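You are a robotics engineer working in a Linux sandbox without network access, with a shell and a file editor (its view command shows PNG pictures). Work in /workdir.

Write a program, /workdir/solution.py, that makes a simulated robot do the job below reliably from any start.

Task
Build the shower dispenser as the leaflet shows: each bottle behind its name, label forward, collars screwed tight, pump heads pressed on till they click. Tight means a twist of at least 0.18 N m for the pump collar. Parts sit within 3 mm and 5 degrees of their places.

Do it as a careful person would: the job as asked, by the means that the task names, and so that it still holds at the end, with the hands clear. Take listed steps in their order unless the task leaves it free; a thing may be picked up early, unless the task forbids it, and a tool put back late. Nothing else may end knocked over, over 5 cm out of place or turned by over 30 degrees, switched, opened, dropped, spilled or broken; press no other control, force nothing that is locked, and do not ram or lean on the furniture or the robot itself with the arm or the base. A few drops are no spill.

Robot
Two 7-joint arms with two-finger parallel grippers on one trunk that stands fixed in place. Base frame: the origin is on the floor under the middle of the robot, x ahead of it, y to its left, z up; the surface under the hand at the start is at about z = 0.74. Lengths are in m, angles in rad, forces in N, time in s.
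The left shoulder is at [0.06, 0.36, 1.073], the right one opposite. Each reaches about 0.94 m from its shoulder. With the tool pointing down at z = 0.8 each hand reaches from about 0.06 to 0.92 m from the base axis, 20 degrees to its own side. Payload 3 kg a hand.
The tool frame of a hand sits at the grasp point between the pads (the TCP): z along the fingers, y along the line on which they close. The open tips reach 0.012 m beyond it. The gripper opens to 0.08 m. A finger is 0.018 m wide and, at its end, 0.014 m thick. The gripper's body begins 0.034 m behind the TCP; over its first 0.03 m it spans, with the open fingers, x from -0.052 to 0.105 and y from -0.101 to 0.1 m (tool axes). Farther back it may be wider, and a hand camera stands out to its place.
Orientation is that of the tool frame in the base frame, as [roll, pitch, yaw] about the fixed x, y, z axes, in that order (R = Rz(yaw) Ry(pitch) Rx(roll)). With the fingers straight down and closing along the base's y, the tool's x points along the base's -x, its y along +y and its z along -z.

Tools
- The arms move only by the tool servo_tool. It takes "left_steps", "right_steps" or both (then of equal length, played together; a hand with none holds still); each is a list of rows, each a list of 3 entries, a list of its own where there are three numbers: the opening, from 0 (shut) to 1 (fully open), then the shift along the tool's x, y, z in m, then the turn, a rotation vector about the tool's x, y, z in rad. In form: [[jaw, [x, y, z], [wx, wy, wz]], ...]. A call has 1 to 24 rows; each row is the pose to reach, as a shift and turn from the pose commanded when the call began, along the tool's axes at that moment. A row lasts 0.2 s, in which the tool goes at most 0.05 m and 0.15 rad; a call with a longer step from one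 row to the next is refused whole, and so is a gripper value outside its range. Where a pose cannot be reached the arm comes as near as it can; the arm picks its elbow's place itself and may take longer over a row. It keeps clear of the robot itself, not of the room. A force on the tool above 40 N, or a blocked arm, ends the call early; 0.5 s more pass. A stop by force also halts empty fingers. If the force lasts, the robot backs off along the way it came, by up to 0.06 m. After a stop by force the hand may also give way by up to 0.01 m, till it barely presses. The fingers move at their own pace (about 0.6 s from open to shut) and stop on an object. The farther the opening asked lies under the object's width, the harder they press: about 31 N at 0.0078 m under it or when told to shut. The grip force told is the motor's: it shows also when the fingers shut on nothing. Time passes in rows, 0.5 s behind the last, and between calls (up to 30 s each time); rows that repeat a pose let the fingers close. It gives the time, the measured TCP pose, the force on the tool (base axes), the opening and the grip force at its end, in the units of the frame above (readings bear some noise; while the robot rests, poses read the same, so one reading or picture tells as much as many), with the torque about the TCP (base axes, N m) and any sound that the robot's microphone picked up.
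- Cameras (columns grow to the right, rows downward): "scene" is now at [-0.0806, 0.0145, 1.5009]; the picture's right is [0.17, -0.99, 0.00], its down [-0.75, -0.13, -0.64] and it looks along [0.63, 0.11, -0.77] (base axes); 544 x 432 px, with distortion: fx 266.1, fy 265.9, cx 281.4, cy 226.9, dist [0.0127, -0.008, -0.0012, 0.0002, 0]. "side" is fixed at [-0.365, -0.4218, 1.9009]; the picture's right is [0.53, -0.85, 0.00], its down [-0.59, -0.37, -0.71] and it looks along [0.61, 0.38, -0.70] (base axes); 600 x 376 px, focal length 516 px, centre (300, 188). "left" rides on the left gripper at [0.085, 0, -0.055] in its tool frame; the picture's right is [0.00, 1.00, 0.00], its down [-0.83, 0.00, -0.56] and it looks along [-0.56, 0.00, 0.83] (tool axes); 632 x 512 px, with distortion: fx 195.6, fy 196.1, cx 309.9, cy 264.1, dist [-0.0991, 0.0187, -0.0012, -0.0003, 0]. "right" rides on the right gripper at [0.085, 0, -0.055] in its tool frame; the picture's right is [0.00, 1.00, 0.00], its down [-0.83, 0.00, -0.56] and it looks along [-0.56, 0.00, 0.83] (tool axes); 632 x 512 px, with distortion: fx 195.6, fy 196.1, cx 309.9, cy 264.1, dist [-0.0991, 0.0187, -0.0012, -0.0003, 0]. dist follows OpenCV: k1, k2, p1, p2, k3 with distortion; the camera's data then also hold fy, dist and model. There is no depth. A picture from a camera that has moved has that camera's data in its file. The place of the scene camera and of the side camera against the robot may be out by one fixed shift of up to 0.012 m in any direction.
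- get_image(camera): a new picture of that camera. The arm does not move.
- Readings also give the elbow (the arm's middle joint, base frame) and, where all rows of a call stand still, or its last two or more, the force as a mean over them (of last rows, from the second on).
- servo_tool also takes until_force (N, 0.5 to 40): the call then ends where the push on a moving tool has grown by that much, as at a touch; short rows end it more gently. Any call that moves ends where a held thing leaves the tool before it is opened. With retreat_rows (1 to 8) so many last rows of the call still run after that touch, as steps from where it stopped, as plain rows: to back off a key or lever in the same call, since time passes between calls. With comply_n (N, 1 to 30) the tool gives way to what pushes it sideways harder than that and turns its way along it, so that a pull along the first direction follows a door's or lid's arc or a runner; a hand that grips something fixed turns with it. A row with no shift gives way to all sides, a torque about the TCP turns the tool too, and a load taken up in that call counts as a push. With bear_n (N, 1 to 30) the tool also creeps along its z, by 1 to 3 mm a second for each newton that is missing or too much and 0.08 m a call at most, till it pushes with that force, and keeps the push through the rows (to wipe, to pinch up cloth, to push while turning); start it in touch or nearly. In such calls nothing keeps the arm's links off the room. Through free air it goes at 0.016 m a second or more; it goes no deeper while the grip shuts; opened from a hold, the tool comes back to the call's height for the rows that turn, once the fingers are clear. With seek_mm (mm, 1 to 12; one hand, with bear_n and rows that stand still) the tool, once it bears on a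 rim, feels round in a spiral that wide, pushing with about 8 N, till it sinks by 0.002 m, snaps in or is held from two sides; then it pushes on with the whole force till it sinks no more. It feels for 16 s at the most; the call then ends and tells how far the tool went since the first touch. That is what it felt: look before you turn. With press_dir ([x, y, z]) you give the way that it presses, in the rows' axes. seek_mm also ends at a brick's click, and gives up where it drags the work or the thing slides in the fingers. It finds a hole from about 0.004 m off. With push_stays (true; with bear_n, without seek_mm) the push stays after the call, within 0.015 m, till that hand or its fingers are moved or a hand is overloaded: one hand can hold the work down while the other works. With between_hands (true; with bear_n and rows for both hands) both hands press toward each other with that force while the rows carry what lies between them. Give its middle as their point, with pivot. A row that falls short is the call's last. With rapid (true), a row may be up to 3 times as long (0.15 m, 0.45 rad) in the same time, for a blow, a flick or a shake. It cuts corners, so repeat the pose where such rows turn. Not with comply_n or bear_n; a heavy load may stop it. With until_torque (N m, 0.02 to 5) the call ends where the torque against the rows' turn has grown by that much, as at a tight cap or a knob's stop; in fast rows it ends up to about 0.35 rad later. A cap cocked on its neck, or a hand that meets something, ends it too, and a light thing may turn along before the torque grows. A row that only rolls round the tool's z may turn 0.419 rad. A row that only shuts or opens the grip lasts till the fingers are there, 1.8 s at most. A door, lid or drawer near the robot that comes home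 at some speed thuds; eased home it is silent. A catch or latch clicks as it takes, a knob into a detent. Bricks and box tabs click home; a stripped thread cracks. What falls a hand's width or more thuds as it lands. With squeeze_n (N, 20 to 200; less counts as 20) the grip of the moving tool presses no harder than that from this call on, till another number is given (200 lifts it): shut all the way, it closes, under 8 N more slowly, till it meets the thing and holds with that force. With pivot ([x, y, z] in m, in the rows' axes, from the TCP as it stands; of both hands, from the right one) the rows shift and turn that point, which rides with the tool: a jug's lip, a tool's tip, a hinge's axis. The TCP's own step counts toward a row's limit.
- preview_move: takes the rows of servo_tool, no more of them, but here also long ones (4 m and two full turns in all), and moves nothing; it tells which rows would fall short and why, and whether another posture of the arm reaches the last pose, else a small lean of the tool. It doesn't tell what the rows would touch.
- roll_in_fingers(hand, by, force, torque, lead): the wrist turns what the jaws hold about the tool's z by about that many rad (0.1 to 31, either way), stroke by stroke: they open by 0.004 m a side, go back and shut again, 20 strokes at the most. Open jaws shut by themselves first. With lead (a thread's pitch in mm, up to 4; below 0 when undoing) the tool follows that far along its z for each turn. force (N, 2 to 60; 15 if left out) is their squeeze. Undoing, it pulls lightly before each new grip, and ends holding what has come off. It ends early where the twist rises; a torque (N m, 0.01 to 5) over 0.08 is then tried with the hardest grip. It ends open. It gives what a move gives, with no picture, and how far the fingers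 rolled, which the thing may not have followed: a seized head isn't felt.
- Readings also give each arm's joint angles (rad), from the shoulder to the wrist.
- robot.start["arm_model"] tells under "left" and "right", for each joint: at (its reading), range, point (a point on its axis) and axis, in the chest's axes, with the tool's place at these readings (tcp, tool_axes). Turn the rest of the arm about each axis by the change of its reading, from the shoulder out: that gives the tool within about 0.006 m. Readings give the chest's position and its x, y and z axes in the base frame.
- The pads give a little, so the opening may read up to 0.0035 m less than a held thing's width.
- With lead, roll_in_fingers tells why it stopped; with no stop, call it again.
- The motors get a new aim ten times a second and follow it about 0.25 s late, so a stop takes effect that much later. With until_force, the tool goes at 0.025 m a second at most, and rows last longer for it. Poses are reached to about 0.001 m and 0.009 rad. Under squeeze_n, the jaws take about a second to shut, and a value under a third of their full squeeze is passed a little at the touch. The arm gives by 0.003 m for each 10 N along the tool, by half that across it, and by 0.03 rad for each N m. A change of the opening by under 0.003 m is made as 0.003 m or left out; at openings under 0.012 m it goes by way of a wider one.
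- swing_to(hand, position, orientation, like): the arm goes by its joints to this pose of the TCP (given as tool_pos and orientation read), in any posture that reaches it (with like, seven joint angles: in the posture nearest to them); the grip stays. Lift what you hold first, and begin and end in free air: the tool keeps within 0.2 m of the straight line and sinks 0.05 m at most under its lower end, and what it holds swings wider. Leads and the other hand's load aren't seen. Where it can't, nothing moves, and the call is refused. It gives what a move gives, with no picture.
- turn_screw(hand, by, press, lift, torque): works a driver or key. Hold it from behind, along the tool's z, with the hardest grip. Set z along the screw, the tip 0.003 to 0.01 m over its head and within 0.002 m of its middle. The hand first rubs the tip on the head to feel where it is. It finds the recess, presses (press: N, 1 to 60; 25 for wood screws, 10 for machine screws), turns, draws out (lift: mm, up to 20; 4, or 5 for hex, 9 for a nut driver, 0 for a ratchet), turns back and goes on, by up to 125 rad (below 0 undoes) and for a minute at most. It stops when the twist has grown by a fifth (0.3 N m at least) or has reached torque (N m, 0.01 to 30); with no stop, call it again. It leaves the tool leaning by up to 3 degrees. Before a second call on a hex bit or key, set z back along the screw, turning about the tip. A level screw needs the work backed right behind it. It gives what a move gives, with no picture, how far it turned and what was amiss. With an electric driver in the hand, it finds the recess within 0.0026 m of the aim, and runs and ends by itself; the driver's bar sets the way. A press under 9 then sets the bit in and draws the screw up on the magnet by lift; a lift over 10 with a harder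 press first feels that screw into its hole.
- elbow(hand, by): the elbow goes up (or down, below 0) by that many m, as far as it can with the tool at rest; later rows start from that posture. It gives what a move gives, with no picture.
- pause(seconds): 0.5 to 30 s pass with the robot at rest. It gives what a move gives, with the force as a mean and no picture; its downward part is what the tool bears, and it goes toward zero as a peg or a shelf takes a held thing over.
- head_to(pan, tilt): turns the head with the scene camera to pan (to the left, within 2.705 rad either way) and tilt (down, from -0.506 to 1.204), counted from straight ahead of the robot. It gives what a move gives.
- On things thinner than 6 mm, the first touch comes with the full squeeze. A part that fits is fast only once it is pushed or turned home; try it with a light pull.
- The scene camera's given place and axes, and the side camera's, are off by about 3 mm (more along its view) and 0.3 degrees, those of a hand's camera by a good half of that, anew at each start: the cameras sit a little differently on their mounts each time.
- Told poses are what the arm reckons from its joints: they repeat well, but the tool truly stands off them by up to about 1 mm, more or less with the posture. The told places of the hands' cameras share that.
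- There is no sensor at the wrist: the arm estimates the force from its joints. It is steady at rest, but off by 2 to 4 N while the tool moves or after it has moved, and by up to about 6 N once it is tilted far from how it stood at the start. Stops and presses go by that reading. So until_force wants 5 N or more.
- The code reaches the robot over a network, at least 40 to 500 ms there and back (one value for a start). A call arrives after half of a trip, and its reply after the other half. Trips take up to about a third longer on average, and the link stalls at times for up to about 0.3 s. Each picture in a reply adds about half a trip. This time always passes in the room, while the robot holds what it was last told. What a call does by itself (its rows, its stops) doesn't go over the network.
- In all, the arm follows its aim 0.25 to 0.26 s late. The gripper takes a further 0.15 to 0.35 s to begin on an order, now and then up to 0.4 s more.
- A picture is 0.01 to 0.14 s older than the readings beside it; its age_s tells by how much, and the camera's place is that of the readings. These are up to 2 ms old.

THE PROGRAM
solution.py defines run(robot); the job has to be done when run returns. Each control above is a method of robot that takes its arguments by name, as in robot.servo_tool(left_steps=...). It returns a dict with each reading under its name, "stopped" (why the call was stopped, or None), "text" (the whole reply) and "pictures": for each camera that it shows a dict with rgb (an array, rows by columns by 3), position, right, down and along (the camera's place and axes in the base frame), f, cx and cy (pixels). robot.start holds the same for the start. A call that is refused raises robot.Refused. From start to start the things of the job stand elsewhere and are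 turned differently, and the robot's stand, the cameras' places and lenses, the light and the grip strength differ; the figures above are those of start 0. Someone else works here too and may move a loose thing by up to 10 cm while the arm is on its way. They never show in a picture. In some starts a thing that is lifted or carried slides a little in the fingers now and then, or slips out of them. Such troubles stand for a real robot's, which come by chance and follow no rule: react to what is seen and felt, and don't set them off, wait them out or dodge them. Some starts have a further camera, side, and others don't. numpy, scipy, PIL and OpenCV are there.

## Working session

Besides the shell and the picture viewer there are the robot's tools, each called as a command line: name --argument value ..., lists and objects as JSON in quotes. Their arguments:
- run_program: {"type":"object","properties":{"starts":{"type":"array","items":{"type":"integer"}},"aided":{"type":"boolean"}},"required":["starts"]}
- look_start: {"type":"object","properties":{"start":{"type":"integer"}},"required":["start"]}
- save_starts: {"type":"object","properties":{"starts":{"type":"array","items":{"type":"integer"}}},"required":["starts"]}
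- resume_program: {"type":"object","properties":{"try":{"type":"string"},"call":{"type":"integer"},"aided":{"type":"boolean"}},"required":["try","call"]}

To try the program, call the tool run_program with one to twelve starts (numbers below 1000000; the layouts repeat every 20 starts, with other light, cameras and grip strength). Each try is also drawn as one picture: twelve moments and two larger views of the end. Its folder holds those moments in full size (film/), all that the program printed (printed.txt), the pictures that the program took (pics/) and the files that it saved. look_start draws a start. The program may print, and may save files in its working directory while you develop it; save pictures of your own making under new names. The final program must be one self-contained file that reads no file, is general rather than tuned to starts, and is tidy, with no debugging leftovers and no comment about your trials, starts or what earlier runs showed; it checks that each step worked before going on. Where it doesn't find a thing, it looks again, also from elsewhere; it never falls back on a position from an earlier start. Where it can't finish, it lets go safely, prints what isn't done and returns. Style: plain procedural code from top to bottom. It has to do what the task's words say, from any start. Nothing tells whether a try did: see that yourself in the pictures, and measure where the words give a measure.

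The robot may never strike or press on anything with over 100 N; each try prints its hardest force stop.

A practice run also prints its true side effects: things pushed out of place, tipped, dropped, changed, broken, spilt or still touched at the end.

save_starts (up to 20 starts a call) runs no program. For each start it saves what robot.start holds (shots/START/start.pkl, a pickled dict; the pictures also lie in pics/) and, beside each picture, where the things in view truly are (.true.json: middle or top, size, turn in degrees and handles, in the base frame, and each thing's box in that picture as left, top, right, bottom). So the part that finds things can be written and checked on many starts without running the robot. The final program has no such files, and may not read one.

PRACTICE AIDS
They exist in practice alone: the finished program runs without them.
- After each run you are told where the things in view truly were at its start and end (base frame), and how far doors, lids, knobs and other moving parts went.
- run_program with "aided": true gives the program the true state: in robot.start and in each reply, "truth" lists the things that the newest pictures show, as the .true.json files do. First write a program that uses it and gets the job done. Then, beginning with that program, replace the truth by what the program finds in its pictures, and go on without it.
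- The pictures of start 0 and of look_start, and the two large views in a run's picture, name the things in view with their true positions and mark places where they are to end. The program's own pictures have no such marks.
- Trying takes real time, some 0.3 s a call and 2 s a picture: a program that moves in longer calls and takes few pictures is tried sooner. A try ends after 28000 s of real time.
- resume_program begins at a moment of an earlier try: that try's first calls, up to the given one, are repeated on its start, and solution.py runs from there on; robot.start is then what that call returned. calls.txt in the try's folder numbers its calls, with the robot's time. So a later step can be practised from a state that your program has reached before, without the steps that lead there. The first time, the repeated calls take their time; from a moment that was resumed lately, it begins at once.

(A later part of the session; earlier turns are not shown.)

```bash
cd /workdir && cat src/e_plan.py
```

```text
# ---------------------------------------------------------------- reach, room and grasps

NO_WAY = SimpleNamespace(cost=np.inf)
# Grips that cost more than this are a last resort.
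FAIR = 8.9
# The turns, in degrees from that at its goal, with which a part may be set down on its way.
RELAY_TURNS = range(-160, 161, 40)


def shoulder(hand):
    return np.array([0.06, 0.36 * SIDE[hand], 1.073])


def bearing(hand, point):
    x, y, _ = point - shoulder(hand)
    return np.arctan2(y, x)


def easy_yaw(hand, point):
    """The hand's turn that leaves the last joint in the middle of its range."""
    return bearing(hand, point) - SIDE[hand] * 45 * DEG


def hand_pose(point, yaw, tilt=0.0):
    """Fingers down; at yaw 0 they close along y, with the camera on the robot's side."""
    return shift(*point) @ spin(z=yaw) @ spin(y=tilt) @ DOWN


def split(hand, T):
    """Position, yaw and lean of a tool pose, such that blending them keeps the wrist in its range."""
    axis = np.cross([0, 0, -1], T[:3, 2])
    lean = axis * np.arctan2(norm(axis), -T[2, 2]) / max(norm(axis), 1e-12)
    easy = easy_yaw(hand, T[:3, 3])
    yaw = easy + wrap(yaw_of(spin(*-lean) @ T @ DOWN) - easy)
    return np.r_[T[:3, 3], yaw, apply(spin(z=-yaw), lean)[:2]]


def join(v):
    return shift(*v[:3]) @ spin(z=v[3]) @ spin(v[4], v[5]) @ DOWN


def wrist_of(T):
    return T[:3, 3] - 0.207 * T[:3, 2]


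def stretch(hand, T):
    """The distance from the shoulder to the wrist's middle joint that a tool pose asks for."""
    d = wrist_of(T) - shoulder(hand)
    along = d @ T[:3, 2]
    return np.hypot(np.sqrt(d @ d - along * along) - 0.088, along)


def within_reach(hand, T):
    """The pose, drawn level toward the shoulder if it lies beyond the arm's reach."""
    while stretch(hand, T) > 0.709:
        T = shift(*apply(spin(z=bearing(hand, T[:3, 3])), np.array([-0.003, 0, 0]))) @ T
    return T


def parking_spot(side):
    return apply(world.kit, np.array([-0.15, 0.28 * side, 0.3]))


def arm_cost(hand, T, lift):
    """How awkward a tool pose, and the same pose lifted, is for the arm with its elbow up."""
    reach = max(stretch(hand, T), stretch(hand, shift(z=lift) @ T))
    heading = bearing(hand, wrist_of(T))
    out, _, up = apply(spin(z=-heading), wrist_of(T) - shoulder(hand))
    forward, sideways, down = apply(spin(z=-heading), T[:3, 2])
    # A hand in line with the forearm can lean sideways only if the elbow swings far out.
    bend = (np.arctan2(out - 0.088, -up) - np.arctan2(forward, -down)
            - np.interp(stretch(hand, T), (0.3, 0.5, 0.7), (1.16, 0.92, 0.45)))
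    roll = SIDE[hand] * (split(hand, T)[3] - heading)
    wound = abs(roll + 45 * DEG) + 0.7 * abs(sideways)
    # The elbow also swings outward as the wrist winds up; the arm has to stay over the work place.
    ahead = np.interp(out, (0.5, 0.8), (0.12, 0.29))
    elbow = 0.36 + ahead * SIDE[hand] * np.sin(heading) + max(0, 0.02 - 0.033 * roll) * np.cos(heading)
    room = SIDE[hand] * world.kit[1, 3] + 0.415
    if (reach > 0.707 or wound > 138 * DEG or bend < -0.2 or abs(sideways) > 0.1 + max(0, bend)
            or elbow > max(0.35, room + 0.03) or SIDE[hand] * wrist_of(T)[1] > room + 0.05
            or norm((wrist_of(T) - parking_spot(-SIDE[hand]))[:2]) < 0.19):
        return np.inf
    return (150 * max(0, reach - 0.69) + 4 * max(0, wound - 110 * DEG) + 50 * max(0, elbow - room)
            + 0.2 * abs(roll + 0.4) + abs(sideways))


def obstacles(thing):
    """All else as upright prisms: frame, half lengths, corner radius and top."""
    prisms = []
    for is_round, T, half in blockers_for(thing) + placed([LEAFLET], world.kit):
        longest = T[:3, np.argmax(half * norm(T[:2, :3], axis=0))]
        frame = shift(*T[:3, 3]) @ spin(z=np.arctan2(longest[1], longest[0]))
        a, b, c = np.abs(frame[:3, :3].T @ T[:3, :3]) @ half
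        radius = min(a, b) if is_round and abs(T[2, 2]) > 0.9 else 0
        prisms.append((frame, a - radius, b - radius, radius, T[2, 3] + c))
    return prisms


def clearance(P, prisms, least=0.03):
    """The least gap, up to the given one, between points and prisms; a gap in height counts threefold."""
    low, centre = P[:, 2].min(), P[:, :2].mean(0)
    for frame, a, b, radius, top in prisms:
        if top > low - least / 3 and np.hypot(*(frame[:2, 3] - centre)) < 0.2 + a + b:
            near = P[P[:, 2] < top + least / 3]
            x, y = np.abs((near[:, :2] - frame[:2, 3]) @ frame[:2, :2]).T
            aside = np.hypot(np.maximum(x - a, 0), np.maximum(y - b, 0)) - radius
            least = min(least, np.maximum(aside, 3 * (near[:, 2] - top)).min())
    return least


def points_down(T):
    """Whether a tool pose leans no more than the hand can near the board, and hardly to the side."""
    return T[2, 2] < -np.cos(56 * DEG) and abs(T[2, 1]) < np.sin(14 * DEG)


def pose_cost(hand, T, points, prisms, lift=0.0):
    """How awkward a tool pose is: endless where the arm can't take it or the hand has no room."""
    cost = arm_cost(hand, T, lift) if points_down(T) else np.inf
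    if np.isinf(cost):
        return cost
    P = apply(T, points)
    gap, heights = clearance(P, prisms), P[:, 2] - ground(P, 0.003)
    if gap < 0.002 or heights.min() < 0.0008 or heights[:len(PALM)].min() < 0.004:
        return np.inf
    return cost + 400 * max(0, 0.012 - gap)


def ceiling(thing):
    """A height at which a foot or finger passes over everything else."""
    return max(prism[-1] for prism in obstacles(thing)[:-1]) + 0.015


@lru_cache(maxsize=None)
def hold_pose(spot, yaw, tilt):
    """The tool pose in a part's frame with the finger tips at a grip's spot; angles in degrees."""
    height = 0.007 * abs(np.cos(tilt * DEG)) + 0.009 * abs(np.sin(tilt * DEG))
    return spin(z=yaw * DEG) @ hand_pose(np.add(spot, (0, 0, height)), 0, tilt * DEG) @ shift(z=-0.005)


def has_fallen(thing):
    return bool(lean_of(thing.pose) > 30 * DEG)


def must_stand_up(thing):
    """Whether a part has to be set on its foot before it can go to its seat."""
    return thing.kind in FALLEN_GRIPS and has_fallen(thing)


def fouls_itself(kind, hold):
    """Whether the palm would meet the very part that the fingers hold."""
    P = apply(hold, PALM)
    return any((np.abs(apply(inv(middle), P)) < half + 0.002).all(1).any()
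               for _, middle, half in SHAPES[kind]['solids'])


def staleness(thing, take):
    """A way that has been tried twice counts as harder."""
    return 3 * (sum(np.abs(take - earlier.take).max() < 0.2 for earlier in thing.tried) // 2)


def blindness(thing, hand, T):
    """So does one on which other things hide the part from the hand's camera."""
    eye = (shift(z=0.02) @ T @ world.mount[hand])[:3, 3]
    return 20 * hidden(core_points(thing.kind, thing.pose)[::6], eye, blockers_for(thing), 0).mean()


def plan_grasp(thing, goal, alike, limit=np.inf):
    """The easiest way to take a part and set it down at goal, or at goal turned by one of alike.
    Where room is short the hand leans, or stands aside so that one finger draws the part in."""
    prisms, top = obstacles(thing), ceiling(thing)
    grips = GRIPS[thing.kind] + (FALLEN_GRIPS[thing.kind] if must_stand_up(thing) else [])
    asides = (0, -0.01, 0.01, -0.018, 0.018) if thing.kind in SMALL else (0,)
    hands = [h for h in HANDS if (inv(world.kit) @ thing.pose)[1, 3] * SIDE[h] > -0.1]
    leans = np.array([lean_of(thing.pose), lean_of(goal)]) / DEG
    drawbacks = [min(i, 1) + 8 * (norm(g.spot[:2]) > 0.004) for i, g in enumerate(grips)]
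    tilts = [tilt for tilt in range(-180, 180, 5) if np.abs(leans - abs(tilt)).max() < 57]
    options = sorted((norm(leans - abs(tilt)) / 14 + 200 * abs(aside) + drawbacks[i], hand, i, tilt, aside)
                     for hand, i, tilt, aside in product(hands, range(len(grips)), tilts, asides)
                     if i or abs(tilt) <= 90)
    best = NO_WAY
    for base, hand, i, tilt, aside in options:
        if base > min(best.cost - 0.5, limit):
            break
        spot, width, ways = grips[i].spot, grips[i].width, grips[i].ways
        if i and fouls_itself(thing.kind, hold_pose(spot, ways[0], tilt)):
            continue
        opening = width + (0.01 + 2 * abs(aside) if aside else grips[i].spare)
        wide, narrow = hand_points(opening), hand_points(width + 0.01)
        puts = {}
        for way in ways:
            if not any(points_down(goal @ hold_pose(spot, (way + turn) % 360, tilt)) for turn in alike):
                continue
            take = hold_pose(spot, way, tilt) @ shift(y=aside)
            cost = base + pose_cost(hand, thing.pose @ take, wide, prisms, top - thing.pose[2, 3])
            cost += staleness(thing, take)
            if cost < best.cost and thing.kind in SMALL:
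                cost += blindness(thing, hand, thing.pose @ take)
            for turn in alike if cost < best.cost else ():
                yaw = (way + turn) % 360
                if yaw not in puts:
                    puts[yaw] = pose_cost(hand, goal @ hold_pose(spot, yaw, tilt), narrow, prisms, top - goal[2, 3])
                total = cost + puts[yaw] + 0.3 * abs(wrap(yaw_of(thing.pose) - yaw_of(goal) - turn * DEG))
                if total < best.cost:
                    end = goal @ hold_pose(spot, yaw, tilt) @ inv(hold_pose(spot, way, tilt))
                    best = SimpleNamespace(cost=total, hand=hand, take=take, width=width, opening=opening,
                                           across=spot[1], goal=end)
    return best


def free_places(thing, rests, yaws):
    """Where on the board a part has room in one of the given rests, the places nearest to it first."""
    prisms, edges = obstacles(thing), SHAPES[thing.kind]['edges'][::3, :3]
    spots = apply(world.kit, grid(np.arange(-0.15, 0.1, 0.045), span(0.3, 0.05), [0]))
    for spot, yaw, rest in product(sorted(spots, key=lambda p: norm(p - thing.pose[:3, 3])), yaws, rests):
        place = shift(*spot) @ spin(z=yaw) @ rest
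        P = apply(place, edges)
        if clearance(P, prisms) > 0.02 and ground(P).min() == world.kit[2, 3]:
            yield place


def onward_cost(thing, place, goal):
    """The cost of a part's next move from place: to goal or, for one that has fallen over, onto its foot."""
    start, thing.pose = thing.pose, place
    if must_stand_up(thing):
        foot = next(free_places(thing, [np.eye(4)], [yaw_of(goal)]), None)
        grasp = NO_WAY if foot is None else plan_grasp(thing, foot, RELAY_TURNS, FAIR)
    else:
        grasp = plan_grasp(thing, goal, KINDS[thing.kind].alike)
    thing.pose = start
    return grasp.cost


def plan_via(thing, places, goal, limit=np.inf):
    """The easiest among the first few ways to set a part down at one of places,
    from where it can go on toward goal, if that is given."""
    ways = []
    for place in places:
        later = 0 if goal is None else onward_cost(thing, place, goal)
        grasp = NO_WAY if np.isinf(later) else plan_grasp(thing, place, KINDS[thing.kind].alike, limit)
        if grasp is not NO_WAY:
            grasp.cost += later
            ways.append(grasp)
        if len(ways) == 25:
            break
    return min(ways, key=lambda way: way.cost, default=NO_WAY)


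def first_way(thing, routes):
    """The first of these routes by which a part can go."""
    return next((grasp for grasp in (plan_via(thing, *route) for route in routes) if grasp is not NO_WAY), NO_WAY)


def roll_of(pose):
    """The degrees by which a part on its side is turned about its own axis."""
    return np.arctan2(pose[2, 1], -pose[2, 0]) / DEG


def leaning_places(thing, hand, lean):
    """The best few free places for a hand to lean by so many degrees, each facing the way that it leans."""
    prisms, points = obstacles(thing), hand_points(0.05)
    poses = [hand_pose((x, 0, 0.02), np.pi * (lean < 0), tilt * DEG)
             for x, tilt in ((-0.01, lean), (0.01, lean), (0, 0))]
    options = [(sum(pose_cost(hand, place @ T, points, prisms, 0.17) for T in poses), place)
               for place in free_places(thing, [np.eye(4)], np.arange(0, 360, 20) * DEG)]
    return [place for cost, place in sorted(options, key=lambda option: option[0])[:5] if cost < FAIR]


def plan_tipping(thing, carrier):
    """The next move of a collar or head that has fallen over: from its top onto its side, from there onto its foot.
    That takes all the lean that a hand has, so the carrier may first bring it to where there is room, or nearer."""
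    inverted = lean_of(thing.pose) > 125 * DEG
    roll = 0 if inverted else roll_of(thing.pose)
    rest = toppled(thing.kind, roll, 180 if inverted else 90)
    tipped = shift(z=0.005) @ spin(z=np.pi) @ toppled(thing.kind, roll, SMALL[thing.kind][not inverted])
    places = [[leaning_places(thing, hand, lean) for lean in (50, -30)] for hand in HANDS]
    roomy = [place @ rest for place in max(places, key=lambda pair: min(map(len, pair)))[0]]
    nearer = [place for place in free_places(thing, [rest], np.array([0] if inverted else RELAY_TURNS) * DEG)
              if roomy and np.isfinite(arm_cost(carrier, hand_pose(place[:3, 3], 0), 0.17))]
    nearer.sort(key=lambda place: norm((place - roomy[0])[:2, 3]))

    def untried(poses):
        return [T for T in poses if all(norm((T - earlier.goal)[:2, 3]) > 0.02 for earlier in thing.tried[-3:])]

    routes = [[place @ tipped for pair in places for place in sum(pair, [])], untried(roomy)]
    return first_way(thing, [(route, None) for route in routes + [[place] for place in untried(nearer)]])


def plan_relay(thing, goal):
    """A move to a free place from which a part can be taken on to goal; or, for one that has fallen
    over, to where it lies better."""
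    lifting = plan_grasp(thing, thing.pose, [0])
    if lifting is NO_WAY:
        return NO_WAY
    if thing.kind in SMALL and has_fallen(thing):
        return plan_tipping(thing, lifting.hand)
    yaws = yaw_of(goal) + np.array(RELAY_TURNS) * DEG
    if thing.kind in STORES:
        standing = [world.kit @ store for store in STORES[thing.kind] if not overlaps(thing, world.kit @ store)]
    else:
        standing = list(islice(free_places(thing, [np.eye(4)], [0] if thing.kind == 'collar' else yaws), 90))
    lying = []
    if has_fallen(thing) and thing.kind != 'bar':
        rest = toppled(thing.kind, roll_of(thing.pose), 82.5 if thing.kind == 'pump' else 90)
        lying = [place for place in free_places(thing, [rest], yaws)
                 if all(np.abs(place - earlier.goal).max() > 0.06 for earlier in thing.tried)]
    routes = (standing, goal, FAIR), (lying, goal, FAIR), (standing, goal), (lying, goal), (lying, None)
    return first_way(thing, routes)


def plan_push(thing):
    """A stroke with which the fingers, or just one of them, slide a part out of a corner onto the open board:
    from behind or, where they have no room for that, by its top."""
    prisms, everything = obstacles(thing), obstacles(None)
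    core = core_points(thing.kind, thing.pose)
    body = apply(thing.pose, rims(SHAPES[thing.kind]['solids'][0], 0.003)[:, :3])
    middle, height = np.r_[body.mean(0)[:2], body[:, 2].min()], np.ptp(body[:, 2])
    strokes = []
    for heading, length in product(range(0, 360, 15), (0.02, 0.04, 0.07)):
        way = spin(z=heading * DEG)[:3, 0]
        end = middle[None] + length * way
        if (ground(end, -0.025) >= ground(middle[None])
                and all(clearance(core + gone * way, prisms) > 0.001 for gone in np.linspace(0.01, length, 7))):
            room = clearance(end + [0, 0, 0.07], prisms, 0.12)
            behind = [-(((middle - body) @ way).max() + gap) * way + [0, 0, 0.003] for gap in (0.014, 0.026)]
            on_top = [share * ((body - middle) @ way).max() * way + [0, 0, height + 0.002] for share in (0, 0.7)]
            strokes += [(drawback + 40 * length * way[0] - 200 * room, heading, length * way, middle + offset)
                        for drawback, offset in zip((0, 0.5, 5, 7), behind + on_top)]
    best = NO_WAY
    for base, heading, slide, spot in sorted(strokes, key=lambda stroke: stroke[0]):
        if base > best.cost - 1:
            break
        by_top = spot[2] > middle[2] + 0.004
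        for hand, yaw, tilt, aside in product(HANDS, range(heading, heading + 360, 15 if by_top else 90),
                                              range(-24, 49, 12), (0, -0.047, 0.047)):
            opening = 0.08 if aside else 0.006
            points, start = hand_points(opening), shift(*spot) @ hand_pose((0, 0, 0), yaw * DEG, tilt * DEG)
            start = shift(z=0.009 * abs(np.sin(tilt * DEG))) @ start @ shift(0, aside, -0.012)
            take = inv(thing.pose) @ start
            cost = base + abs(tilt) / 12 + 40 * abs(aside) + staleness(thing, take)
            if cost < best.cost and np.isfinite(pose_cost(hand, start, points, everything, 0.17)):
                cost += max(pose_cost(hand, shift(*share * slide) @ start, points, prisms, 0.17)
                            for share in np.linspace(0, 1, 6))
                if cost < best.cost:
                    best = SimpleNamespace(cost=cost, hand=hand, take=take, opening=opening, slide=shift(*slide),
                                           by_top=by_top, goal=shift(*slide) @ thing.pose)
    return best


def viewpoint(hand, point, yaw):
    """A tool pose in easy reach from which the camera looks down on a point of the board."""
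    inward = shoulder(hand) + [0.4, -0.2 * SIDE[hand], 0] - point
    inward = np.r_[inward[:2] / norm(inward[:2]), 0]
    above = np.r_[point[:2], world.kit[2, 3] + 0.2]
    options = [(hand_pose(above + pull * inward, yaw + turn), 20 * pull + 2 * abs(turn))
               for pull in np.arange(0, 0.35, 0.03) for turn in span(60 * DEG, 20 * DEG)]
    points, prisms = hand_points(0.08), obstacles(None)
    return min(options, key=lambda option: option[1] + pose_cost(hand, option[0], points, prisms))[0]


def plan_strokes(collar):
    """The hand with the widest free arc round a collar, and that arc's ends."""
    point, prisms = np.r_[collar.pose[:2, 3], world.kit[2, 3] + 0.127], obstacles(collar)
    points, best = hand_points(0.042), (-np.inf,)
    for hand in HANDS:
        bonus = 0.5 * (hand == world.busy) - 100 * max(0, stretch(hand, hand_pose(point, 0)) - 0.69)
        low = None
        for yaw in easy_yaw(hand, point) + span(120 * DEG, 5 * DEG):
            T = hand_pose(point, yaw)
            if np.isinf(pose_cost(hand, T, points, prisms, 0.05)) or clearance(apply(T, points), prisms) < 0.0035:
                low = None
                continue
            low = yaw if low is None else low
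            if 30 * DEG < yaw - low < 202 * DEG:
                best = max(best, (yaw - low + bonus, hand, low, yaw))
    if len(best) == 1:
        raise Trouble('there is no room to turn a collar')
    return best[1:]


def plan_press(point):
    """The hand and the pose with which the shut fingers come straight down on a point most easily,
    the camera standing well to one side. At the end of its reach the hand leans toward its shoulder."""
    points, prisms = hand_points(0), obstacles(None)
    options = []
    for hand, yaw, lean in product(HANDS, span(90 * DEG, 10 * DEG), (0, 2, 5, 10)):
        axis = apply(spin(z=bearing(hand, point)), np.array([0, -lean * DEG, 0]))
        T = shift(*point) @ spin(*axis) @ hand_pose((0, 0, 0), yaw)
        cost = pose_cost(hand, T, points, prisms, 0.04) + 3 * abs(abs(yaw) - 1.2) + 0.7 * (hand != world.busy) + lean
        options.append((cost, hand, T))
    cost, hand, T = min(options, key=lambda option: option[0])
    if np.isinf(cost):
        raise Trouble('a pump head is out of reach')
    return hand, T
```

```bash
cd /workdir && cat src/dev.py tmp/mkdrop.sh tmp/inj_drop.py tmp/inj_relay.py tmp/sum.py tmp/resume.py tmp/ed.py
```

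```text
# ================================================================ development wrapper
import pickle, time, traceback, functools
np.set_printoptions(precision=1, suppress=True, linewidth=220)
LOG = []
LOGF = open('log.txt', 'w')
DEV = SimpleNamespace(truth=None, calls=0, depth=0, tq='', cpu=time.process_time())
NAME = {'bottle': 'bottle', 'bar': 'locking bar', 'pump': 'dispenser pump', 'collar': 'pump collar', 'head': 'pump head'}


def say(*a):
    t = world.reply['time'] if hasattr(world, 'reply') else 0
    print('%4.0f #%d' % (t, DEV.calls), ' ' * DEV.depth, *a, file=LOGF)
    LOGF.flush()


def rel(T):
    if T is None:
        return 'None'
    R = inv(world.kit) @ T
    return '(%.1f %.1f %.1f y%.0f l%.1f)' % (*(R[:3, 3] * 1000), yaw_of(R) / DEG, lean_of(R) / DEG)


def off(thing):
    if DEV.truth is None or thing.pose is None:
        return ''
    c = []
    for e in DEV.truth:
        if NAME[thing.kind] in e['name'] and 'foot_top_z' in e:
            T = shift(e['centre'][0], e['centre'][1], e['foot_top_z'][0]) @ spin(z=(e['yaw'] + 90) * DEG)
            c.append((T @ shift(0.0085) if thing.kind == 'head' else T, e))
    if not c:
        return 'no truth'
    T, e = min(c, key=lambda x: norm(x[0][:3, 3] - thing.pose[:3, 3]))
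    return 'err %s y%.0f true tilt %s' % ((thing.pose - T)[:3, 3] * 1000, wrap(yaw_of(thing.pose) - yaw_of(T)) / DEG, e['tilt'])


class Spy:
    def __init__(self, robot):
        self.robot, self.start, self.Refused = robot, robot.start, robot.Refused

    def __getattr__(self, name):
        def call(**kw):
            r = getattr(self.robot, name)(**kw)
            DEV.calls += 1
            if 'truth' in r and r.get('pictures'):
                DEV.truth = r['truth']
            LOG.append(dict(call=name, n=DEV.calls, kw={k: v for k, v in kw.items() if 'steps' not in k},
                            r={k: v for k, v in r.items() if k not in ('truth', 'pictures', 'text')}))
            if name == 'get_image':
                p = dict(r['pictures'][kw['camera']])
                p['png'] = cv2.imencode('.webp', p.pop('rgb'), [cv2.IMWRITE_WEBP_QUALITY, 101])[1] if False else cv2.imencode('.png', p.pop('rgb'), [cv2.IMWRITE_PNG_COMPRESSION, 3])[1]
                DEV.pic = p
            if r.get('heard'):
                say('HEARD', r['heard'])
            if r.get('stopped') and 'as much as was asked' not in r['stopped']:
                say('STOP', r['stopped'])
            for k in r if name != 'elbow' else ():
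                if not k.startswith(('left_', 'right_', 'chest', 'head ', 'stopped', 'time', 'text', 'truth', 'pictures', 'taken', 'heard', 'stops so', 'hardest')) and 'allow a turn' not in k:
                    say('NOTE', k, str(r[k])[:100])
            if 'until_torque' in kw and r['stopped']:
                DEV.tq = r['stopped'][11:17]
            return r
        return call


def _init(self, message):
    Exception.__init__(self, message)
    say('TROUBLE', message)
Trouble.__init__ = _init


def hook(name, after=None, before=None):
    inner = globals()[name]
    @functools.wraps(inner)
    def outer(*a, **k):
        if before:
            before(*a, **k)
        out = inner(*a, **k)
        if after:
            after(out, *a, **k)
        return out
    globals()[name] = outer


def _snap(view, hand):
    LOG.append(dict(tag=traceback.extract_stack()[-5].name + '/' + traceback.extract_stack()[-3].name, hand=hand, pic=DEV.pic, T=view['tool'].copy(), opening=view['opening'], truth=DEV.truth,
                    n=DEV.calls, time=world.reply['time'], kit=world.kit, caddy=getattr(world, 'caddy', None), mount=dict(world.mount), bias=dict(world.bias), origin=getattr(world, 'origin', None),
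                    things=[dict(vars(t)) for t in world.things], held=[t is world.held for t in world.things], in_hand=getattr(world, 'in_hand', None)))


def gdesc(g):
    if np.isinf(g.cost):
        return 'NONE'
    return '%s cost %.1f tilt %.0f yaw %.0f open %.0f' % (g.hand, g.cost, lean_of(g.take @ DOWN) / DEG, yaw_of(g.take @ DOWN) / DEG, g.opening * 1000)


hook('snapshot', _snap)
hook('find_kit', lambda out, v: say('kit', None if out is None else (out[:3, 3] * 1000, round(yaw_of(out) / DEG, 2))))
hook('calibrate', lambda out, h, v, s: say('calibrated', h, out[:3, 3] * 1000, round(yaw_of(out) / DEG, 2)))
hook('survey', lambda out: [say('found', t.kind, rel(t.pose), t.hue and round(t.hue, 2), round(t.label_weight, 1), off(t)) for t in world.things])
hook('install', lambda out, t, s, b=None: say('INSTALLED' if out else 'NOT YET', t.kind, rel(t.pose), off(t), 'cpu %.0f' % (time.process_time() - DEV.cpu)), lambda t, s, b=None: say('== install', t.kind, s, rel(t.pose)))
hook('pick', lambda out, t, g: say('picked', 'open %.1f' % (reading(g.hand, 'opening') * 1000), reading(g.hand, 'grip_force')), lambda t, g: say('pick', gdesc(g), rel(g.goal)))
hook('check_loose_parts', lambda out, v, t: say('hover', rel(t.pose), off(t)))
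def _held(out, t, v):
    d = untwist(inv(t.pose) @ out)
    say('held change', d[:3] * 1000, d[3:] / DEG, off(SimpleNamespace(kind=t.kind, pose=out)))
hook('fit_held', _held)
hook('seat_over', lambda out, b, g, v: say('seat', rel(out), 'base', off(b)))
hook('lower', lambda out, t, h, g, b: say('lowered dz %.1f' % ((world.aim[h] @ world.in_hand - out)[2, 3] * 1000), reading(h, 'contact_force')))
hook('press_down', lambda out, h, d: say('pressed', reading(h, 'contact_force'), rel(world.aim[h])))
hook('see_at', lambda out, t, g, v: say('seen', rel(t.pose), '%.2f' % DEV.sup, off(t)))
hook('stroke', lambda out, h, p, lo, hi, s: (say('stroke %.0f squeeze %d twist %.2f' % ((hi - lo) / DEG, s, out), DEV.tq), setattr(DEV, 'tq', '')))
hook('locate', lambda out, ts, *a, **k: DEV.miss and say('locate', ts[0].kind, [rel(t.pose) for t in DEV.miss]), lambda ts, *a, **k: setattr(DEV, 'miss', [t for t in ts if t.pose is None]))
hook('is_fast', lambda out, h: DEV.was or say('NOTE PULL', out, DEV.sup), lambda h: setattr(DEV, 'was', world.fast))
hook('lose', lambda out, t, p: say('LOSE', t.kind))
hook('plan_relay', lambda out, t, g: say('RELAY', rel(getattr(out, 'goal', None))))
_fit = fit
def fit(*a, **k):
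    out = _fit(*a, **k)
    DEV.fit = out
    return out
hook('follow_caddy', lambda out, v: say('caddy', rel(world.caddy), '%.2f %.2f %.2f' % (yaw_of(inv(world.kit) @ world.caddy) / DEG, *DEV.fit[1:]), 'LOST' if out is None else ''))
hook('fit_seated', lambda out, t, s, v: setattr(DEV, 'sup', out[1]))
_run = run


def run(robot):
    try:
        _run(Spy(robot))
    except Exception as error:
        traceback.print_exc(file=LOGF)
        print('CRASH', repr(error)[:100])
    say('END cpu %.0f' % (time.process_time() - DEV.cpu))
    pickle.dump(LOG, open('log.pkl', 'wb'))
#!/bin/bash
# mkdrop.sh KINDS SHARE RANGE GIVEUP LASTSTAGE
cd /workdir && ./build.sh dev && cat tmp/inj_drop.py >> solution.py && cat >> solution.py <<E
DROP_KINDS, DROP_SHARE, DROP_RANGE, DROP_GIVE_UP = '$1'.split(), $2, $3, $4
_build = build
class _Enough(Exception): pass
class _List(list):
    def remove(self, name):
        if name == '$5': raise _Enough
def build(undone):
    try: _build(_List())
    except _Enough: undone.clear()
E

# ---- practice: let parts go in the middle of their carry
DROP = SimpleNamespace(rng=None, done=[], armed=None)
_pick = pick
def pick(thing, grasp):
    _pick(thing, grasp)
    if DROP.rng is None:
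        DROP.rng = np.random.default_rng(int(world.robot.start['left_tool_pos'][0] * 1e4) + int(world.robot.start['pictures']['left']['f'] * 100))
    DROP.armed = None
    if thing.kind in DROP_KINDS and not any(t is thing for t in DROP.done) and DROP.rng.uniform() < DROP_SHARE:
        DROP.armed = DROP.rng.uniform(*DROP_RANGE)
    DROP.done.append(thing)
_servo = servo
def servo(hand, poses, opening=None, **options):
    if DROP.armed is None or not world.held or norm((poses[-1] - world.aim[hand])[:2, 3]) < 0.03:
        return _servo(hand, poses, opening, **options)
    k = int(DROP.armed * len(poses)) - 1
    say('NOTE DROP', world.held.kind, 'at %.2f' % DROP.armed)
    DROP.armed = None
    poses = (list(poses) + [poses[-1]] * 4)[:max(k, 0) + 3]
    steps = [untwist(inv(world.aim[hand]) @ T) for T in poses]
    rows = [[0.0 if i < k else float((world.width + 0.006) / 0.08), d[:3].tolist(), d[3:].tolist()] for i, d in enumerate(steps)]
    world.reply = world.robot.servo_tool(**{f'{hand}_steps': rows})
    world.aim[hand] = poses[-1]
    set_jaws(hand, 0)
    raise Trouble('INJECTED drop')
_look_round = look_round
def look_round(thing):
    t0 = time.process_time()
    _look_round(thing)
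    say('NOTE round', thing.kind, rel(thing.pose), 'cpu %.0f' % (time.process_time() - t0), [(e['name'][-14:], np.round(1000 * apply(inv(world.kit), np.array(e['centre']))), e['yaw'], e['tilt']) for e in DEV.truth or () if NAME[thing.kind] in e['name']])
    if thing.pose is None:
        DROP.failed = getattr(DROP, 'failed', 0) + 1
        if DROP.failed >= DROP_GIVE_UP:
            raise RuntimeError('not found')
_persist_n = [0]
_plan_relay2 = plan_relay
def plan_relay(thing, goal):
    t0 = time.process_time()
    g = _plan_relay2(thing, goal)
    say('NOTE relay cpu %.0f' % (time.process_time() - t0))
    _persist_n[0] += g is NO_WAY
    if _persist_n[0] >= 2 or len(thing.tried) > 11:
        raise RuntimeError('no way')
    return g
import sys,glob,re
import numpy as np
for d in sorted(sum([glob.glob('/workdir/runs/'+p) for p in sys.argv[1:]],[])):
    try: lines=open(d+'/log.txt').read().splitlines()
    except: continue
    print('=====',d.split('/')[-1],lines[-1].strip()[:60])
    cur='';tw=[];tilt=[];clicks=0
    for l in lines:
        if '== install' in l: cur=' '.join(l.split('== install ')[1].split()[:2])
        m=re.search(r'twist (-?[\d.]+) (\S*)',l)
        if m and 'stroke' in l: tw.append(m.group(1).replace('0.','.')+('*' if m.group(2) else ''))
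        elif tw and 'seen' in l: print('    tw',cur,' '.join(tw)); tw=[]
        if 'HEARD' in l and 'snap' in l: clicks+=1; continue
        if any(k in l for k in('TROUBLE','NOTE','HEARD','LOSE','RELAY','NOT YET','LOST','Error','Traceback')): print('  [%s]'%cur,l.strip()[:150])
        if 'locate' in l and cur and l.count("'")==2: print('  [%s]'%cur,l.strip()[:150])
        m=re.search(r'held change \[(.*?)\] \[(.*?)\]',l)
        if m:
            a,b=[np.array(x.split(),float) for x in m.groups()]
            if np.linalg.norm(a)>1.5 or np.linalg.norm(b)>3: print('  [%s]'%cur,l.strip()[:150])
        m=re.search(r'INSTALLED (\w+).*true tilt (\d+)',l)
        if m and int(m.group(2))>1: print('  [%s]'%cur,l.strip()[:150])
    print('    clicks',clicks)
"""resume.py RUN CALL experiment.py : builds a solution.py that restores the world at that call and runs experiment(robot)"""
import sys,base64,glob
sys.path.insert(0,'/workdir/tmp')
from logs import *
run,n,exp=sys.argv[1],int(sys.argv[2]),sys.argv[3]
L=load(run); P=[e for e in L if 'pic' in e]
e=[e for e in P if e['n']<=n][-1]; nxt=([x for x in P if x['n']>n] or [e])[0]
def plain(x):
    if isinstance(x,np.ndarray): return ('A',x.tolist())
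    if isinstance(x,dict): return {k:plain(v) for k,v in x.items()}
    if isinstance(x,list): return [plain(v) for v in x]
    if isinstance(x,np.generic): return x.item()
    return x
S=plain({k:e.get(k) for k in('kit','caddy','mount','bias','things','held','in_hand','hand','origin')})
src=''.join(open(f).read() for f in sorted(glob.glob('/workdir/src/[a-z]_*.py')))+open('/workdir/src/dev.py').read()
src+='''
STATE=%r
def unplain(x):
    if isinstance(x,tuple): return np.array(x[1])
    if isinstance(x,dict): return {k:unplain(v) for k,v in x.items()}
    if isinstance(x,list): return [unplain(v) for v in x]
    return x
def _run(robot):
    S=unplain(STATE); DEV.calls=%d
    r=robot.pause(seconds=0.5)
    things=[SimpleNamespace(**{'seat':None,**t,'tried':[]}) for t in S['things']]
    bias=S['bias'] or {h:np.eye(4) for h in HANDS}
    vars(world).update(robot=robot,reply=r,kit=S['kit'],caddy=S['kit'] if S['caddy'] is None else S['caddy'],busy=S['hand'],mount=S['mount'],bias=bias,correction=dict(bias),things=things,in_hand=S['in_hand'],origin=S['origin'],fast=False,width=r[S['hand']+'_opening'],
        held=next((t for t,h in zip(things,S['held']) if h),None),opening={h:0 if r[h+'_grip_force']>5 else r[h+'_opening'] for h in HANDS})
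    world.aim={h:tool_pose(h) for h in HANDS}
    experiment(robot)
'''%(S,n)+open(exp).read()
open('/workdir/solution.py','w').write(src)
def sub(f,a,b):
    s=open(f).read(); assert s.count(a)==1,(f,a,s.count(a)); open(f,'w').write(s.replace(a,b))
def between(f,a,b,new):
    s=open(f).read(); i=s.index(a); j=s.index(b,i) if b else len(s); open(f,'w').write(s[:i]+new+s[j:])
A,B,C,D,E,F,G=['/workdir/src/'+n+'.py' for n in('a_base','b_shapes','c_vision','d_parts','e_plan','f_move','g_steps')]
V='/workdir/src/dev.py'
```

```bash
cd /workdir && cat src/f_move.py src/d_parts.py
```

```text
# ---------------------------------------------------------------- moving and looking

def reading(hand, name):
    return world.reply[f'{hand}_{name}']


def tool_pose(hand):
    """The measured tool pose, with the correction from the hand's last picture."""
    T = shift(*reading(hand, 'tool_pos'))
    T[:3, :3] = Rotation.from_euler('xyz', reading(hand, 'orientation')).as_matrix()
    return world.correction[hand] @ T


def servo(hand, poses, opening=None, **options):
    """One call of rows; tells whether it ended at a touch that was asked for."""
    if opening is not None:
        world.opening[hand] = min(opening, 0.08)
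    steps = [untwist(inv(world.aim[hand]) @ T) for T in poses]
    rows = [[float(world.opening[hand] / 0.08), d[:3].tolist(), d[3:].tolist()] for d in steps]
    world.reply = world.robot.servo_tool(**{f'{hand}_steps': rows}, **options)
    world.fast |= any(sound in str(world.reply.get('heard')) for sound in ('snap', 'click'))
    stopped = world.reply['stopped']
    short = any('out of reach' in name for name in world.reply)
    world.aim[hand] = tool_pose(hand) if stopped or short else poses[-1]
    if stopped and 'asked' not in stopped:
        raise Trouble(stopped)
    miss = untwist(inv(world.aim[hand]) @ poses[-1])
    if not stopped and (norm(miss[:3]) > 0.008 or norm(miss[3:]) > 0.06):
        raise Trouble('the arm does not reach')
    return bool(stopped)


def move(hand, T, opening=None, step=0.045, **options):
    """Goes straight to T in rows of at most step; tells whether a touch ended it."""
    while True:
        start = split(hand, world.aim[hand])
        d = split(hand, T) - start
        turn = 0.4 if np.abs(d[[0, 1, 2, 4, 5]]).max() < 1e-6 else min(0.14, 4.5 * step + 0.01)
        n = int(max(norm(d[:3]) / step, (abs(d[3]) + norm(d[4:])) / turn)) + 1
        touched = servo(hand, [join(start + d * (i + 1) / n) for i in range(min(n, 24))], opening, **options)
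        if touched or n <= 24:
            return touched


def rise(hand, by, step=0.045):
    move(hand, shift(z=by) @ world.aim[hand], step=step)


def set_jaws(hand, opening, **options):
    servo(hand, [world.aim[hand]], opening, **options)


def wait(seconds):
    world.reply = world.robot.pause(seconds=seconds)


def keep_elbow_up(hand):
    """Brings back an elbow that has swung to the side, where it could meet the walls."""
    heading = bearing(hand, wrist_of(world.aim[hand]))
    if abs(apply(spin(z=-heading), reading(hand, 'elbow') - shoulder(hand))[1]) > 0.06:
        world.reply = world.robot.elbow(hand=hand, by=0.2)


def travel(hand, T, opening=None):
    """Goes up, over everything on the board, and down to T; more slowly with a part in hand.
    A hand that leans far is set upright while it turns, or the elbow would swing out."""
    points = hand_points(0.08)
    if world.held:
        points = np.vstack([points, apply(world.in_hand, SHAPES[world.held.kind]['edges'][:, :3])])
    route = [split(hand, world.aim[hand]), split(hand, T)]
    if max(norm(stop[4:]) for stop in route) > 27 * DEG and norm((route[1] - route[0])[3:]) > 10 * DEG:
        route[1:1] = [np.r_[stop[:4], 0, 0] for stop in route]
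    hang = max(-(points @ join(stop)[2, :3]).min() for stop in route)
    height = max(ceiling(world.held) + hang, T[2, 3])
    lift, cruise = (0.016, 0.03) if world.held else (0.045, 0.045)
    if world.aim[hand][2, 3] < height - 0.002:
        move(hand, within_reach(hand, shift(z=height - world.aim[hand][2, 3]) @ world.aim[hand]), step=lift)
    for start, end in zip(route, route[1:]):
        for waypoint in np.linspace(start, end, 2 + int(norm((end - start)[4:]) / (20 * DEG)))[1:]:
            waypoint[2] = height
            move(hand, within_reach(hand, join(waypoint)), opening, cruise)
            keep_elbow_up(hand)
    if norm((world.aim[hand] - T)[:3, 3]) > 0.0005:
        move(hand, within_reach(hand, T), step=cruise)


def park(hand):
    travel(hand, hand_pose(parking_spot(SIDE[hand]), yaw_of(world.kit)))


def use(hand):
    """Only one hand is over the work at a time."""
    if world.busy not in (None, hand):
        park(world.busy)
    world.busy = hand


def snapshot(hand):
    """A picture from the hand at rest, placed by the arm's readings."""
    wait(0.7)
    picture = world.robot.get_image(camera=hand)['pictures'][hand]
    world.aim[hand] = tool_pose(hand)
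    world.mount.setdefault(hand, inv(world.aim[hand]) @ camera_pose(picture))
    return make_view(picture, hand, world.aim[hand], reading(hand, 'opening'))


def look(hand):
    """A picture placed by the kit in it, which also corrects the hand's own place."""
    world.correction[hand] = world.bias[hand]
    view = snapshot(hand)
    if world.held:
        world.held.pose = view['tool'] @ world.in_hand
    world.correction[hand] = align(view) @ world.bias[hand]
    world.aim[hand] = view['tool']
    if world.held:
        world.held.pose = view['tool'] @ world.in_hand
    return view


def look_at_caddy(hand):
    """A picture from over the caddy, and how the caddy has shifted since it was last seen."""
    for _ in range(2):
        view = look(hand)
        change = follow_caddy(view)
        if change is not None:
            return view, change
        rise(hand, 0.04, 0.016)
    raise Trouble('the caddy is not to be seen')


def views_from(hand, places, take=look):
    """Pictures from over each (point, yaw)."""
    use(hand)
    views = []
    for point, yaw in places:
        travel(hand, viewpoint(hand, point, yaw), 0.08)
        views.append(take(hand))
    return views


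# ---------------------------------------------------------------- the parts in pictures

# Shares of a part's edges that the pictures bear out: enough to believe in it, and to look no further.
SURE, PLAIN = 0.42, 0.55


def shades(P, views, blockers):
    """The logarithms of the colours that the pictures show at these points."""
    seen = [colours(view, P)[in_sight(P, view, blockers)] for view in views]
    return np.log(np.vstack(seen + [np.ones((1, 3))]) + 1)


def redness(P, views, blockers):
    """How much redder than green the pictures are at these points."""
    red, green, _ = shades(P, views, blockers).T
    return np.median(red - green)


def board_points():
    return apply(world.kit, grid(np.arange(-0.17, 0.12, 0.02), span(0.32, 0.02), [0]))


def core_points(kind, pose):
    return np.vstack([apply(middle, grid(*[span(0.6, 0.3)] * 3) * half)
                      for _, middle, half in placed(SHAPES[kind]['solids'], pose)])


def bottle_hue(pose, views, blockers):
    """The redness of a bottle beside its label, against that of the grey board."""
    bare = np.vstack([grid(span(0.012, 0.012), [-0.0235, 0.0235], np.arange(0.015, 0.09, 0.015)),
                      grid([-0.0195, 0.0195], span(0.016, 0.008), [0.008, 0.088]),
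                      grid([-0.014, 0.014], [-0.018, 0.018], [0.0956])])
    blockers = blockers + placed(SHAPES['bottle']['solids'], pose)
    return redness(apply(pose, bare), views, blockers) - redness(board_points(), views, blockers)


def colour_fits(thing, pose, views):
    """Whether what is seen at pose can be this part: a bottle of its own hue rather than another's;
    a small part, whose outline on its side is too plain to go by, darker than the board."""
    blockers = blockers_for(thing)
    if thing.hue is not None:
        hue = bottle_hue(pose, views, blockers)
        return not any(t.slot is None and abs(t.hue - hue) + 0.1 * (t.pose is not None) < abs(thing.hue - hue)
                       for t in of_kind('bottle'))
    if thing.kind in SMALL and abs(pose[2, 2]) < 0.5:
        own, board = (np.median(shades(P, views, blockers)) for P in (core_points(thing.kind, pose), board_points()))
        return own < board - 0.3
    return True


def read_label(bottle, view):
    """Weighs which broad face bears the print, and turns the bottle's frame to have it at -x."""
    eye = apply(inv(bottle.pose), camera_of(view)[:3, 3]) - [0, 0, 0.058]
    side = np.sign(eye[0])
    facing = (abs(eye[0]) - 0.019) / norm(eye)
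    face = apply(bottle.pose, grid([side * 0.019], span(0.014, 0.002), np.arange(0.022, 0.089, 0.002)))
    seen = in_sight(face, view, blockers_for(bottle)).reshape(15, -1)
    count = seen.sum(0)
    shade = np.log(colours(view, face) + 10).reshape(15, -1, 3)
    profile = (shade * seen[..., None]).sum(0) / np.maximum(count, 1)[:, None]
    usable = np.minimum(np.minimum(count[4:], count[2:-2]), count[:-4]) >= 8
    if facing < 0.25 or usable.sum() < 15:
        return
    print_marks = norm(profile[4:] - 2 * profile[2:-2] + profile[:-4], axis=1)[usable].mean()
    bottle.label_weight -= side * facing * np.clip(np.log(print_marks / 0.045), -1, 1)
    if bottle.label_weight < 0:
        bottle.pose = bottle.pose @ spin(z=np.pi)
        bottle.label_weight *= -1


def fit_resting(thing, pose, views, schedule=FINE, height=0.0001):
    """Fits a part that stands or lies still near pose."""
    shape = shape_of(thing)
    lean = 0.03 if lean_of(pose) > 10 * DEG or thing.kind == 'bar' else 0.004
    if lean > 0.01:
        height = max(height, 0.001)
    middle = apply(pose, shape['edges'][:, :3].mean(0))
    return fit(shape, pose, views, blockers_for(thing), shift(*middle),
               [0.004, 0.004, height, lean, lean, 0.2], schedule)


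def neck_support(bottle, pose, views):
    """How well the pictures bear out a neck where a bottle at pose has it."""
    body, neck = SHAPES['bottle']['solids']
    return fit(model(0.002, [neck]), pose, views, blockers_for(bottle) + placed([body], pose), pose @ neck[1],
               [0.0003] * 3 + [0.0001] * 3, FINE[1:])[1]


def rest_turns(kind, rest):
    """A rest turned about the upright, in steps, all the ways in which it looks different."""
    level = abs(rest[2, 2]) > 0.999
    step = {'bar': 4, 'collar': 360}.get(kind, 15) if level else 8
    return [spin(z=yaw * DEG) @ rest for yaw in range(0, 180 if level and kind in ('bar', 'bottle') else 360, step)]


def other_rests(kind, pose, views):
    """Guesses at how else a small part may rest on the spot where it seems to have this pose."""
    shape = SHAPES[kind]
    spot = np.r_[(pose @ shape['solids'][0][1])[:2, 3], apply(pose, shape['edges'][:, :3])[:, 2].min()]
    spots = spot + grid(span(0.002, 0.001), span(0.002, 0.001), [0])
    on_pump = spot[2] - world.kit[2, 3] > SCREWED_SEAT
    for rest in sum(RESTS[kind][:1 if on_pump else 3], []):
        turns = rest_turns(kind, rest)
        for first in range(0, len(turns), 12):
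            yield from search(shape, turns[first:first + 12], spots, views, 1, 0)


def fit_any_turn(thing, pose, views):
    """Fits a resting part near pose. A lying bottle's neck is sought at both ends; a small part may be
    any way up, with its spout to any side."""
    def evidence(result):
        count = sum(len(shown_edges(shape_of(thing), result[0], view, [])) for view in views)
        return (result[1] - 0.2) * count * (1 + 0.02 * result[0][:3, 2] @ pose[:3, 2] + 0.02 * (result is fits[0]))

    fits = [fit_resting(thing, pose, views, COARSE)]
    if thing.kind == 'bottle' and lean_of(pose) > 60 * DEG:
        end_for_end = fits[0][0] @ shift(z=0.0948) @ spin(x=np.pi)
        if neck_support(thing, end_for_end, views) > neck_support(thing, fits[0][0], views) + 0.15:
            return fit_resting(thing, end_for_end, views, COARSE)
    if thing.kind in SMALL:
        fits += [fit_resting(thing, guess, views) for guess in other_rests(thing.kind, fits[0][0], views)]
    return max(fits, key=evidence)


def overlaps(thing, pose):
    """Whether the part at pose would take up the room of another, of the caddy or of the pumps' rack."""
    core = core_points(thing.kind, pose)
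    others = solids_of(t for t in world.things if t is not thing) + placed(CADDY['solids'], world.caddy)
    others += placed([RACK] * (thing.kind != 'pump'), world.kit)
    return any((np.abs(apply(inv(middle), core)) < np.maximum(0.7 * half, half - 0.006)).all(1).any()
               for _, middle, half in others)


def recognise(thing, guesses, views, least):
    """Gives the part the guessed pose that the pictures bear out best, if any has the least support."""
    thing.label_weight, best = 0, None
    for guess in guesses:
        pose, support, shown = fit_resting(thing, guess, views, COARSE)
        if support > least and shown > 0.55 and not overlaps(thing, pose) and colour_fits(thing, pose, views):
            least, best = support, pose
    if best is None:
        return
    thing.pose = fit_any_turn(thing, best, views)[0]
    for view in views if thing.kind == 'bottle' else ():
        read_label(thing, view)


def ground(P, margin=0.0):
    """The height of the board, or of the table beside it, under points."""
    _, middle, half = BOARD['solids'][0]
    on_board = (np.abs(apply(inv(world.kit @ middle), P))[:, :2] < half[:2] + margin).all(1)
    return world.kit[2, 3] - 2 * half[2] * ~on_board


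def resting_spots(centre, reach, raised):
    """A fine grid round a point: of the free places on the board and the table or, if raised,
    of those on the tops of the bigger things that stand there."""
    spots = apply(world.kit, grid(np.arange(-0.28, 0.22, 0.004), span(0.48, 0.004), [0]))
    spots = spots[norm(spots[:, :2] - centre[:2], axis=1) < reach]
    spots[:, 2] = ground(spots)

    def over(middle, half, margin):
        return (np.abs(apply(inv(middle), spots))[:, :2] < half[:2] + margin).all(1)

    fixed = placed([RACK], world.kit) + placed(CADDY['solids'][:1], world.caddy)
    if not raised:
        return spots[~np.any([over(middle, half, 0) for _, middle, half in fixed], axis=0)]
    built = [solid for solid in solids_of(t for t in world.things if t.slot is not None) if not solid[0]]
    return np.vstack([spots[over(middle, half, 0.012)] * [1, 1, 0] + [0, 0, middle[2, 3] + half[2] - sunk]
                      for _, middle, half in fixed + built for sunk in (0, 0.008, 0.016)])


def resting_guesses(kind, rests, spots, views):
    """The likeliest poses of a part in one of the given rests, turned any way."""
    if not len(spots):
        return []
    return [pose for rest in rests for pose in search(SHAPES[kind], rest_turns(kind, rest), spots, views, 8, 0.012)]


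def guess_rounds(kind, views, centre, reach, thorough):
    """Ever more guesses at a part's pose, the likeliest first, each time with the support that settles it."""
    guesses = [world.kit @ store for store in STORES.get(kind, [])]
    yield guesses, SURE
    rounds = product(RESTS[kind], sorted({False, thorough}))
    for rests, raised in sorted(rounds, key=lambda pair: pair[1] and kind in SMALL):
        guesses += resting_guesses(kind, rests, resting_spots(centre, reach, raised), views)
        yield guesses, PLAIN if thorough else SURE
    yield guesses, SURE


def locate(things, views, centre, reach, thorough=False):
    """Looks for parts of one kind where they are kept, then on the ground within reach of centre;
    if thorough, also on top of other things."""
    for guesses, least in guess_rounds(things[0].kind, views, centre, reach, thorough):
        for thing in things:
            if thing.pose is None:
                recognise(thing, guesses, views, least)
        if all(thing.pose is not None for thing in things):
            return


def fit_seated(thing, seat, views):
    """The pose and support of a part that should rest on its seat, or has stuck on its way there."""
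    spots = seat[:3, 3] + grid(span(0.002, 0.001), span(0.002, 0.001), np.arange(-0.007, 0.025, 0.001))
    guesses = search(SHAPES[thing.kind], [shift(*-seat[:3, 3]) @ seat], spots, views, 3, 0.002)
    height = {'bottle': 0.0005, 'pump': 0.0005}.get(thing.kind, 0.001)
    fits = [fit_resting(thing, guess, views, height=height) for guess in [seat] + guesses]
    return max(fits, key=lambda f: f[1] + 0.04 * (f is fits[0]))[:2]


def grip_frame(tool, pose):
    """A frame on the part's axis between the pads: y along their closing line, z along the axis."""
    y, axis = tool[:3, 1], pose[:3, 2]
    x = np.cross(y, axis) / norm(np.cross(y, axis))
    frame = shift(*(pose[:3, 3] + axis * ((tool[:3, 3] - pose[:3, 3]) @ axis)))
    frame[:3, :3] = np.array([x, y, np.cross(x, y)]).T
    return frame


def fit_held(thing, view):
    """The pose of the part in the fingers: as it was gripped, unless a slid one fits clearly better."""
    shape, blockers = shape_of(thing), blockers_for(thing)
    frame = grip_frame(view['tool'], thing.pose)
    swivels = thing.kind in ('bottle', 'head')
    gripped = fit(shape, thing.pose, [view], blockers, frame,
                  [0.0004, 0.0002, 0.0002, 0.006, 0.006, 0.05 if swivels else 0.003])
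    about_grip = [shift(*-frame[:3, 3]) @ frame @ spin(y=pitch) @ spin(z=yaw) @ inv(frame) @ thing.pose
                  for pitch in span(21 * DEG, 3 * DEG) for yaw in span(30 * DEG * swivels, 6 * DEG)]
    spots = apply(frame, grid(span(0.007, 0.001), [0], np.arange(-0.011, 0.004, 0.001)))
    slid = max((fit(shape, guess, [view], blockers, grip_frame(view['tool'], guess),
                    [0.002, 0.0003, 0.002, 0.008, 0.06, 0.1 if swivels else 0.003])
                for guess in [thing.pose] + search(shape, about_grip, spots, [view], 3, 0.002)),
               key=lambda f: f[1])
    pose, support, _ = slid if slid[1] > gripped[1] + 0.06 else gripped
    if support < 0.33:
        raise Trouble(f'the {thing.kind} is not seen in the fingers')
    return pose
```

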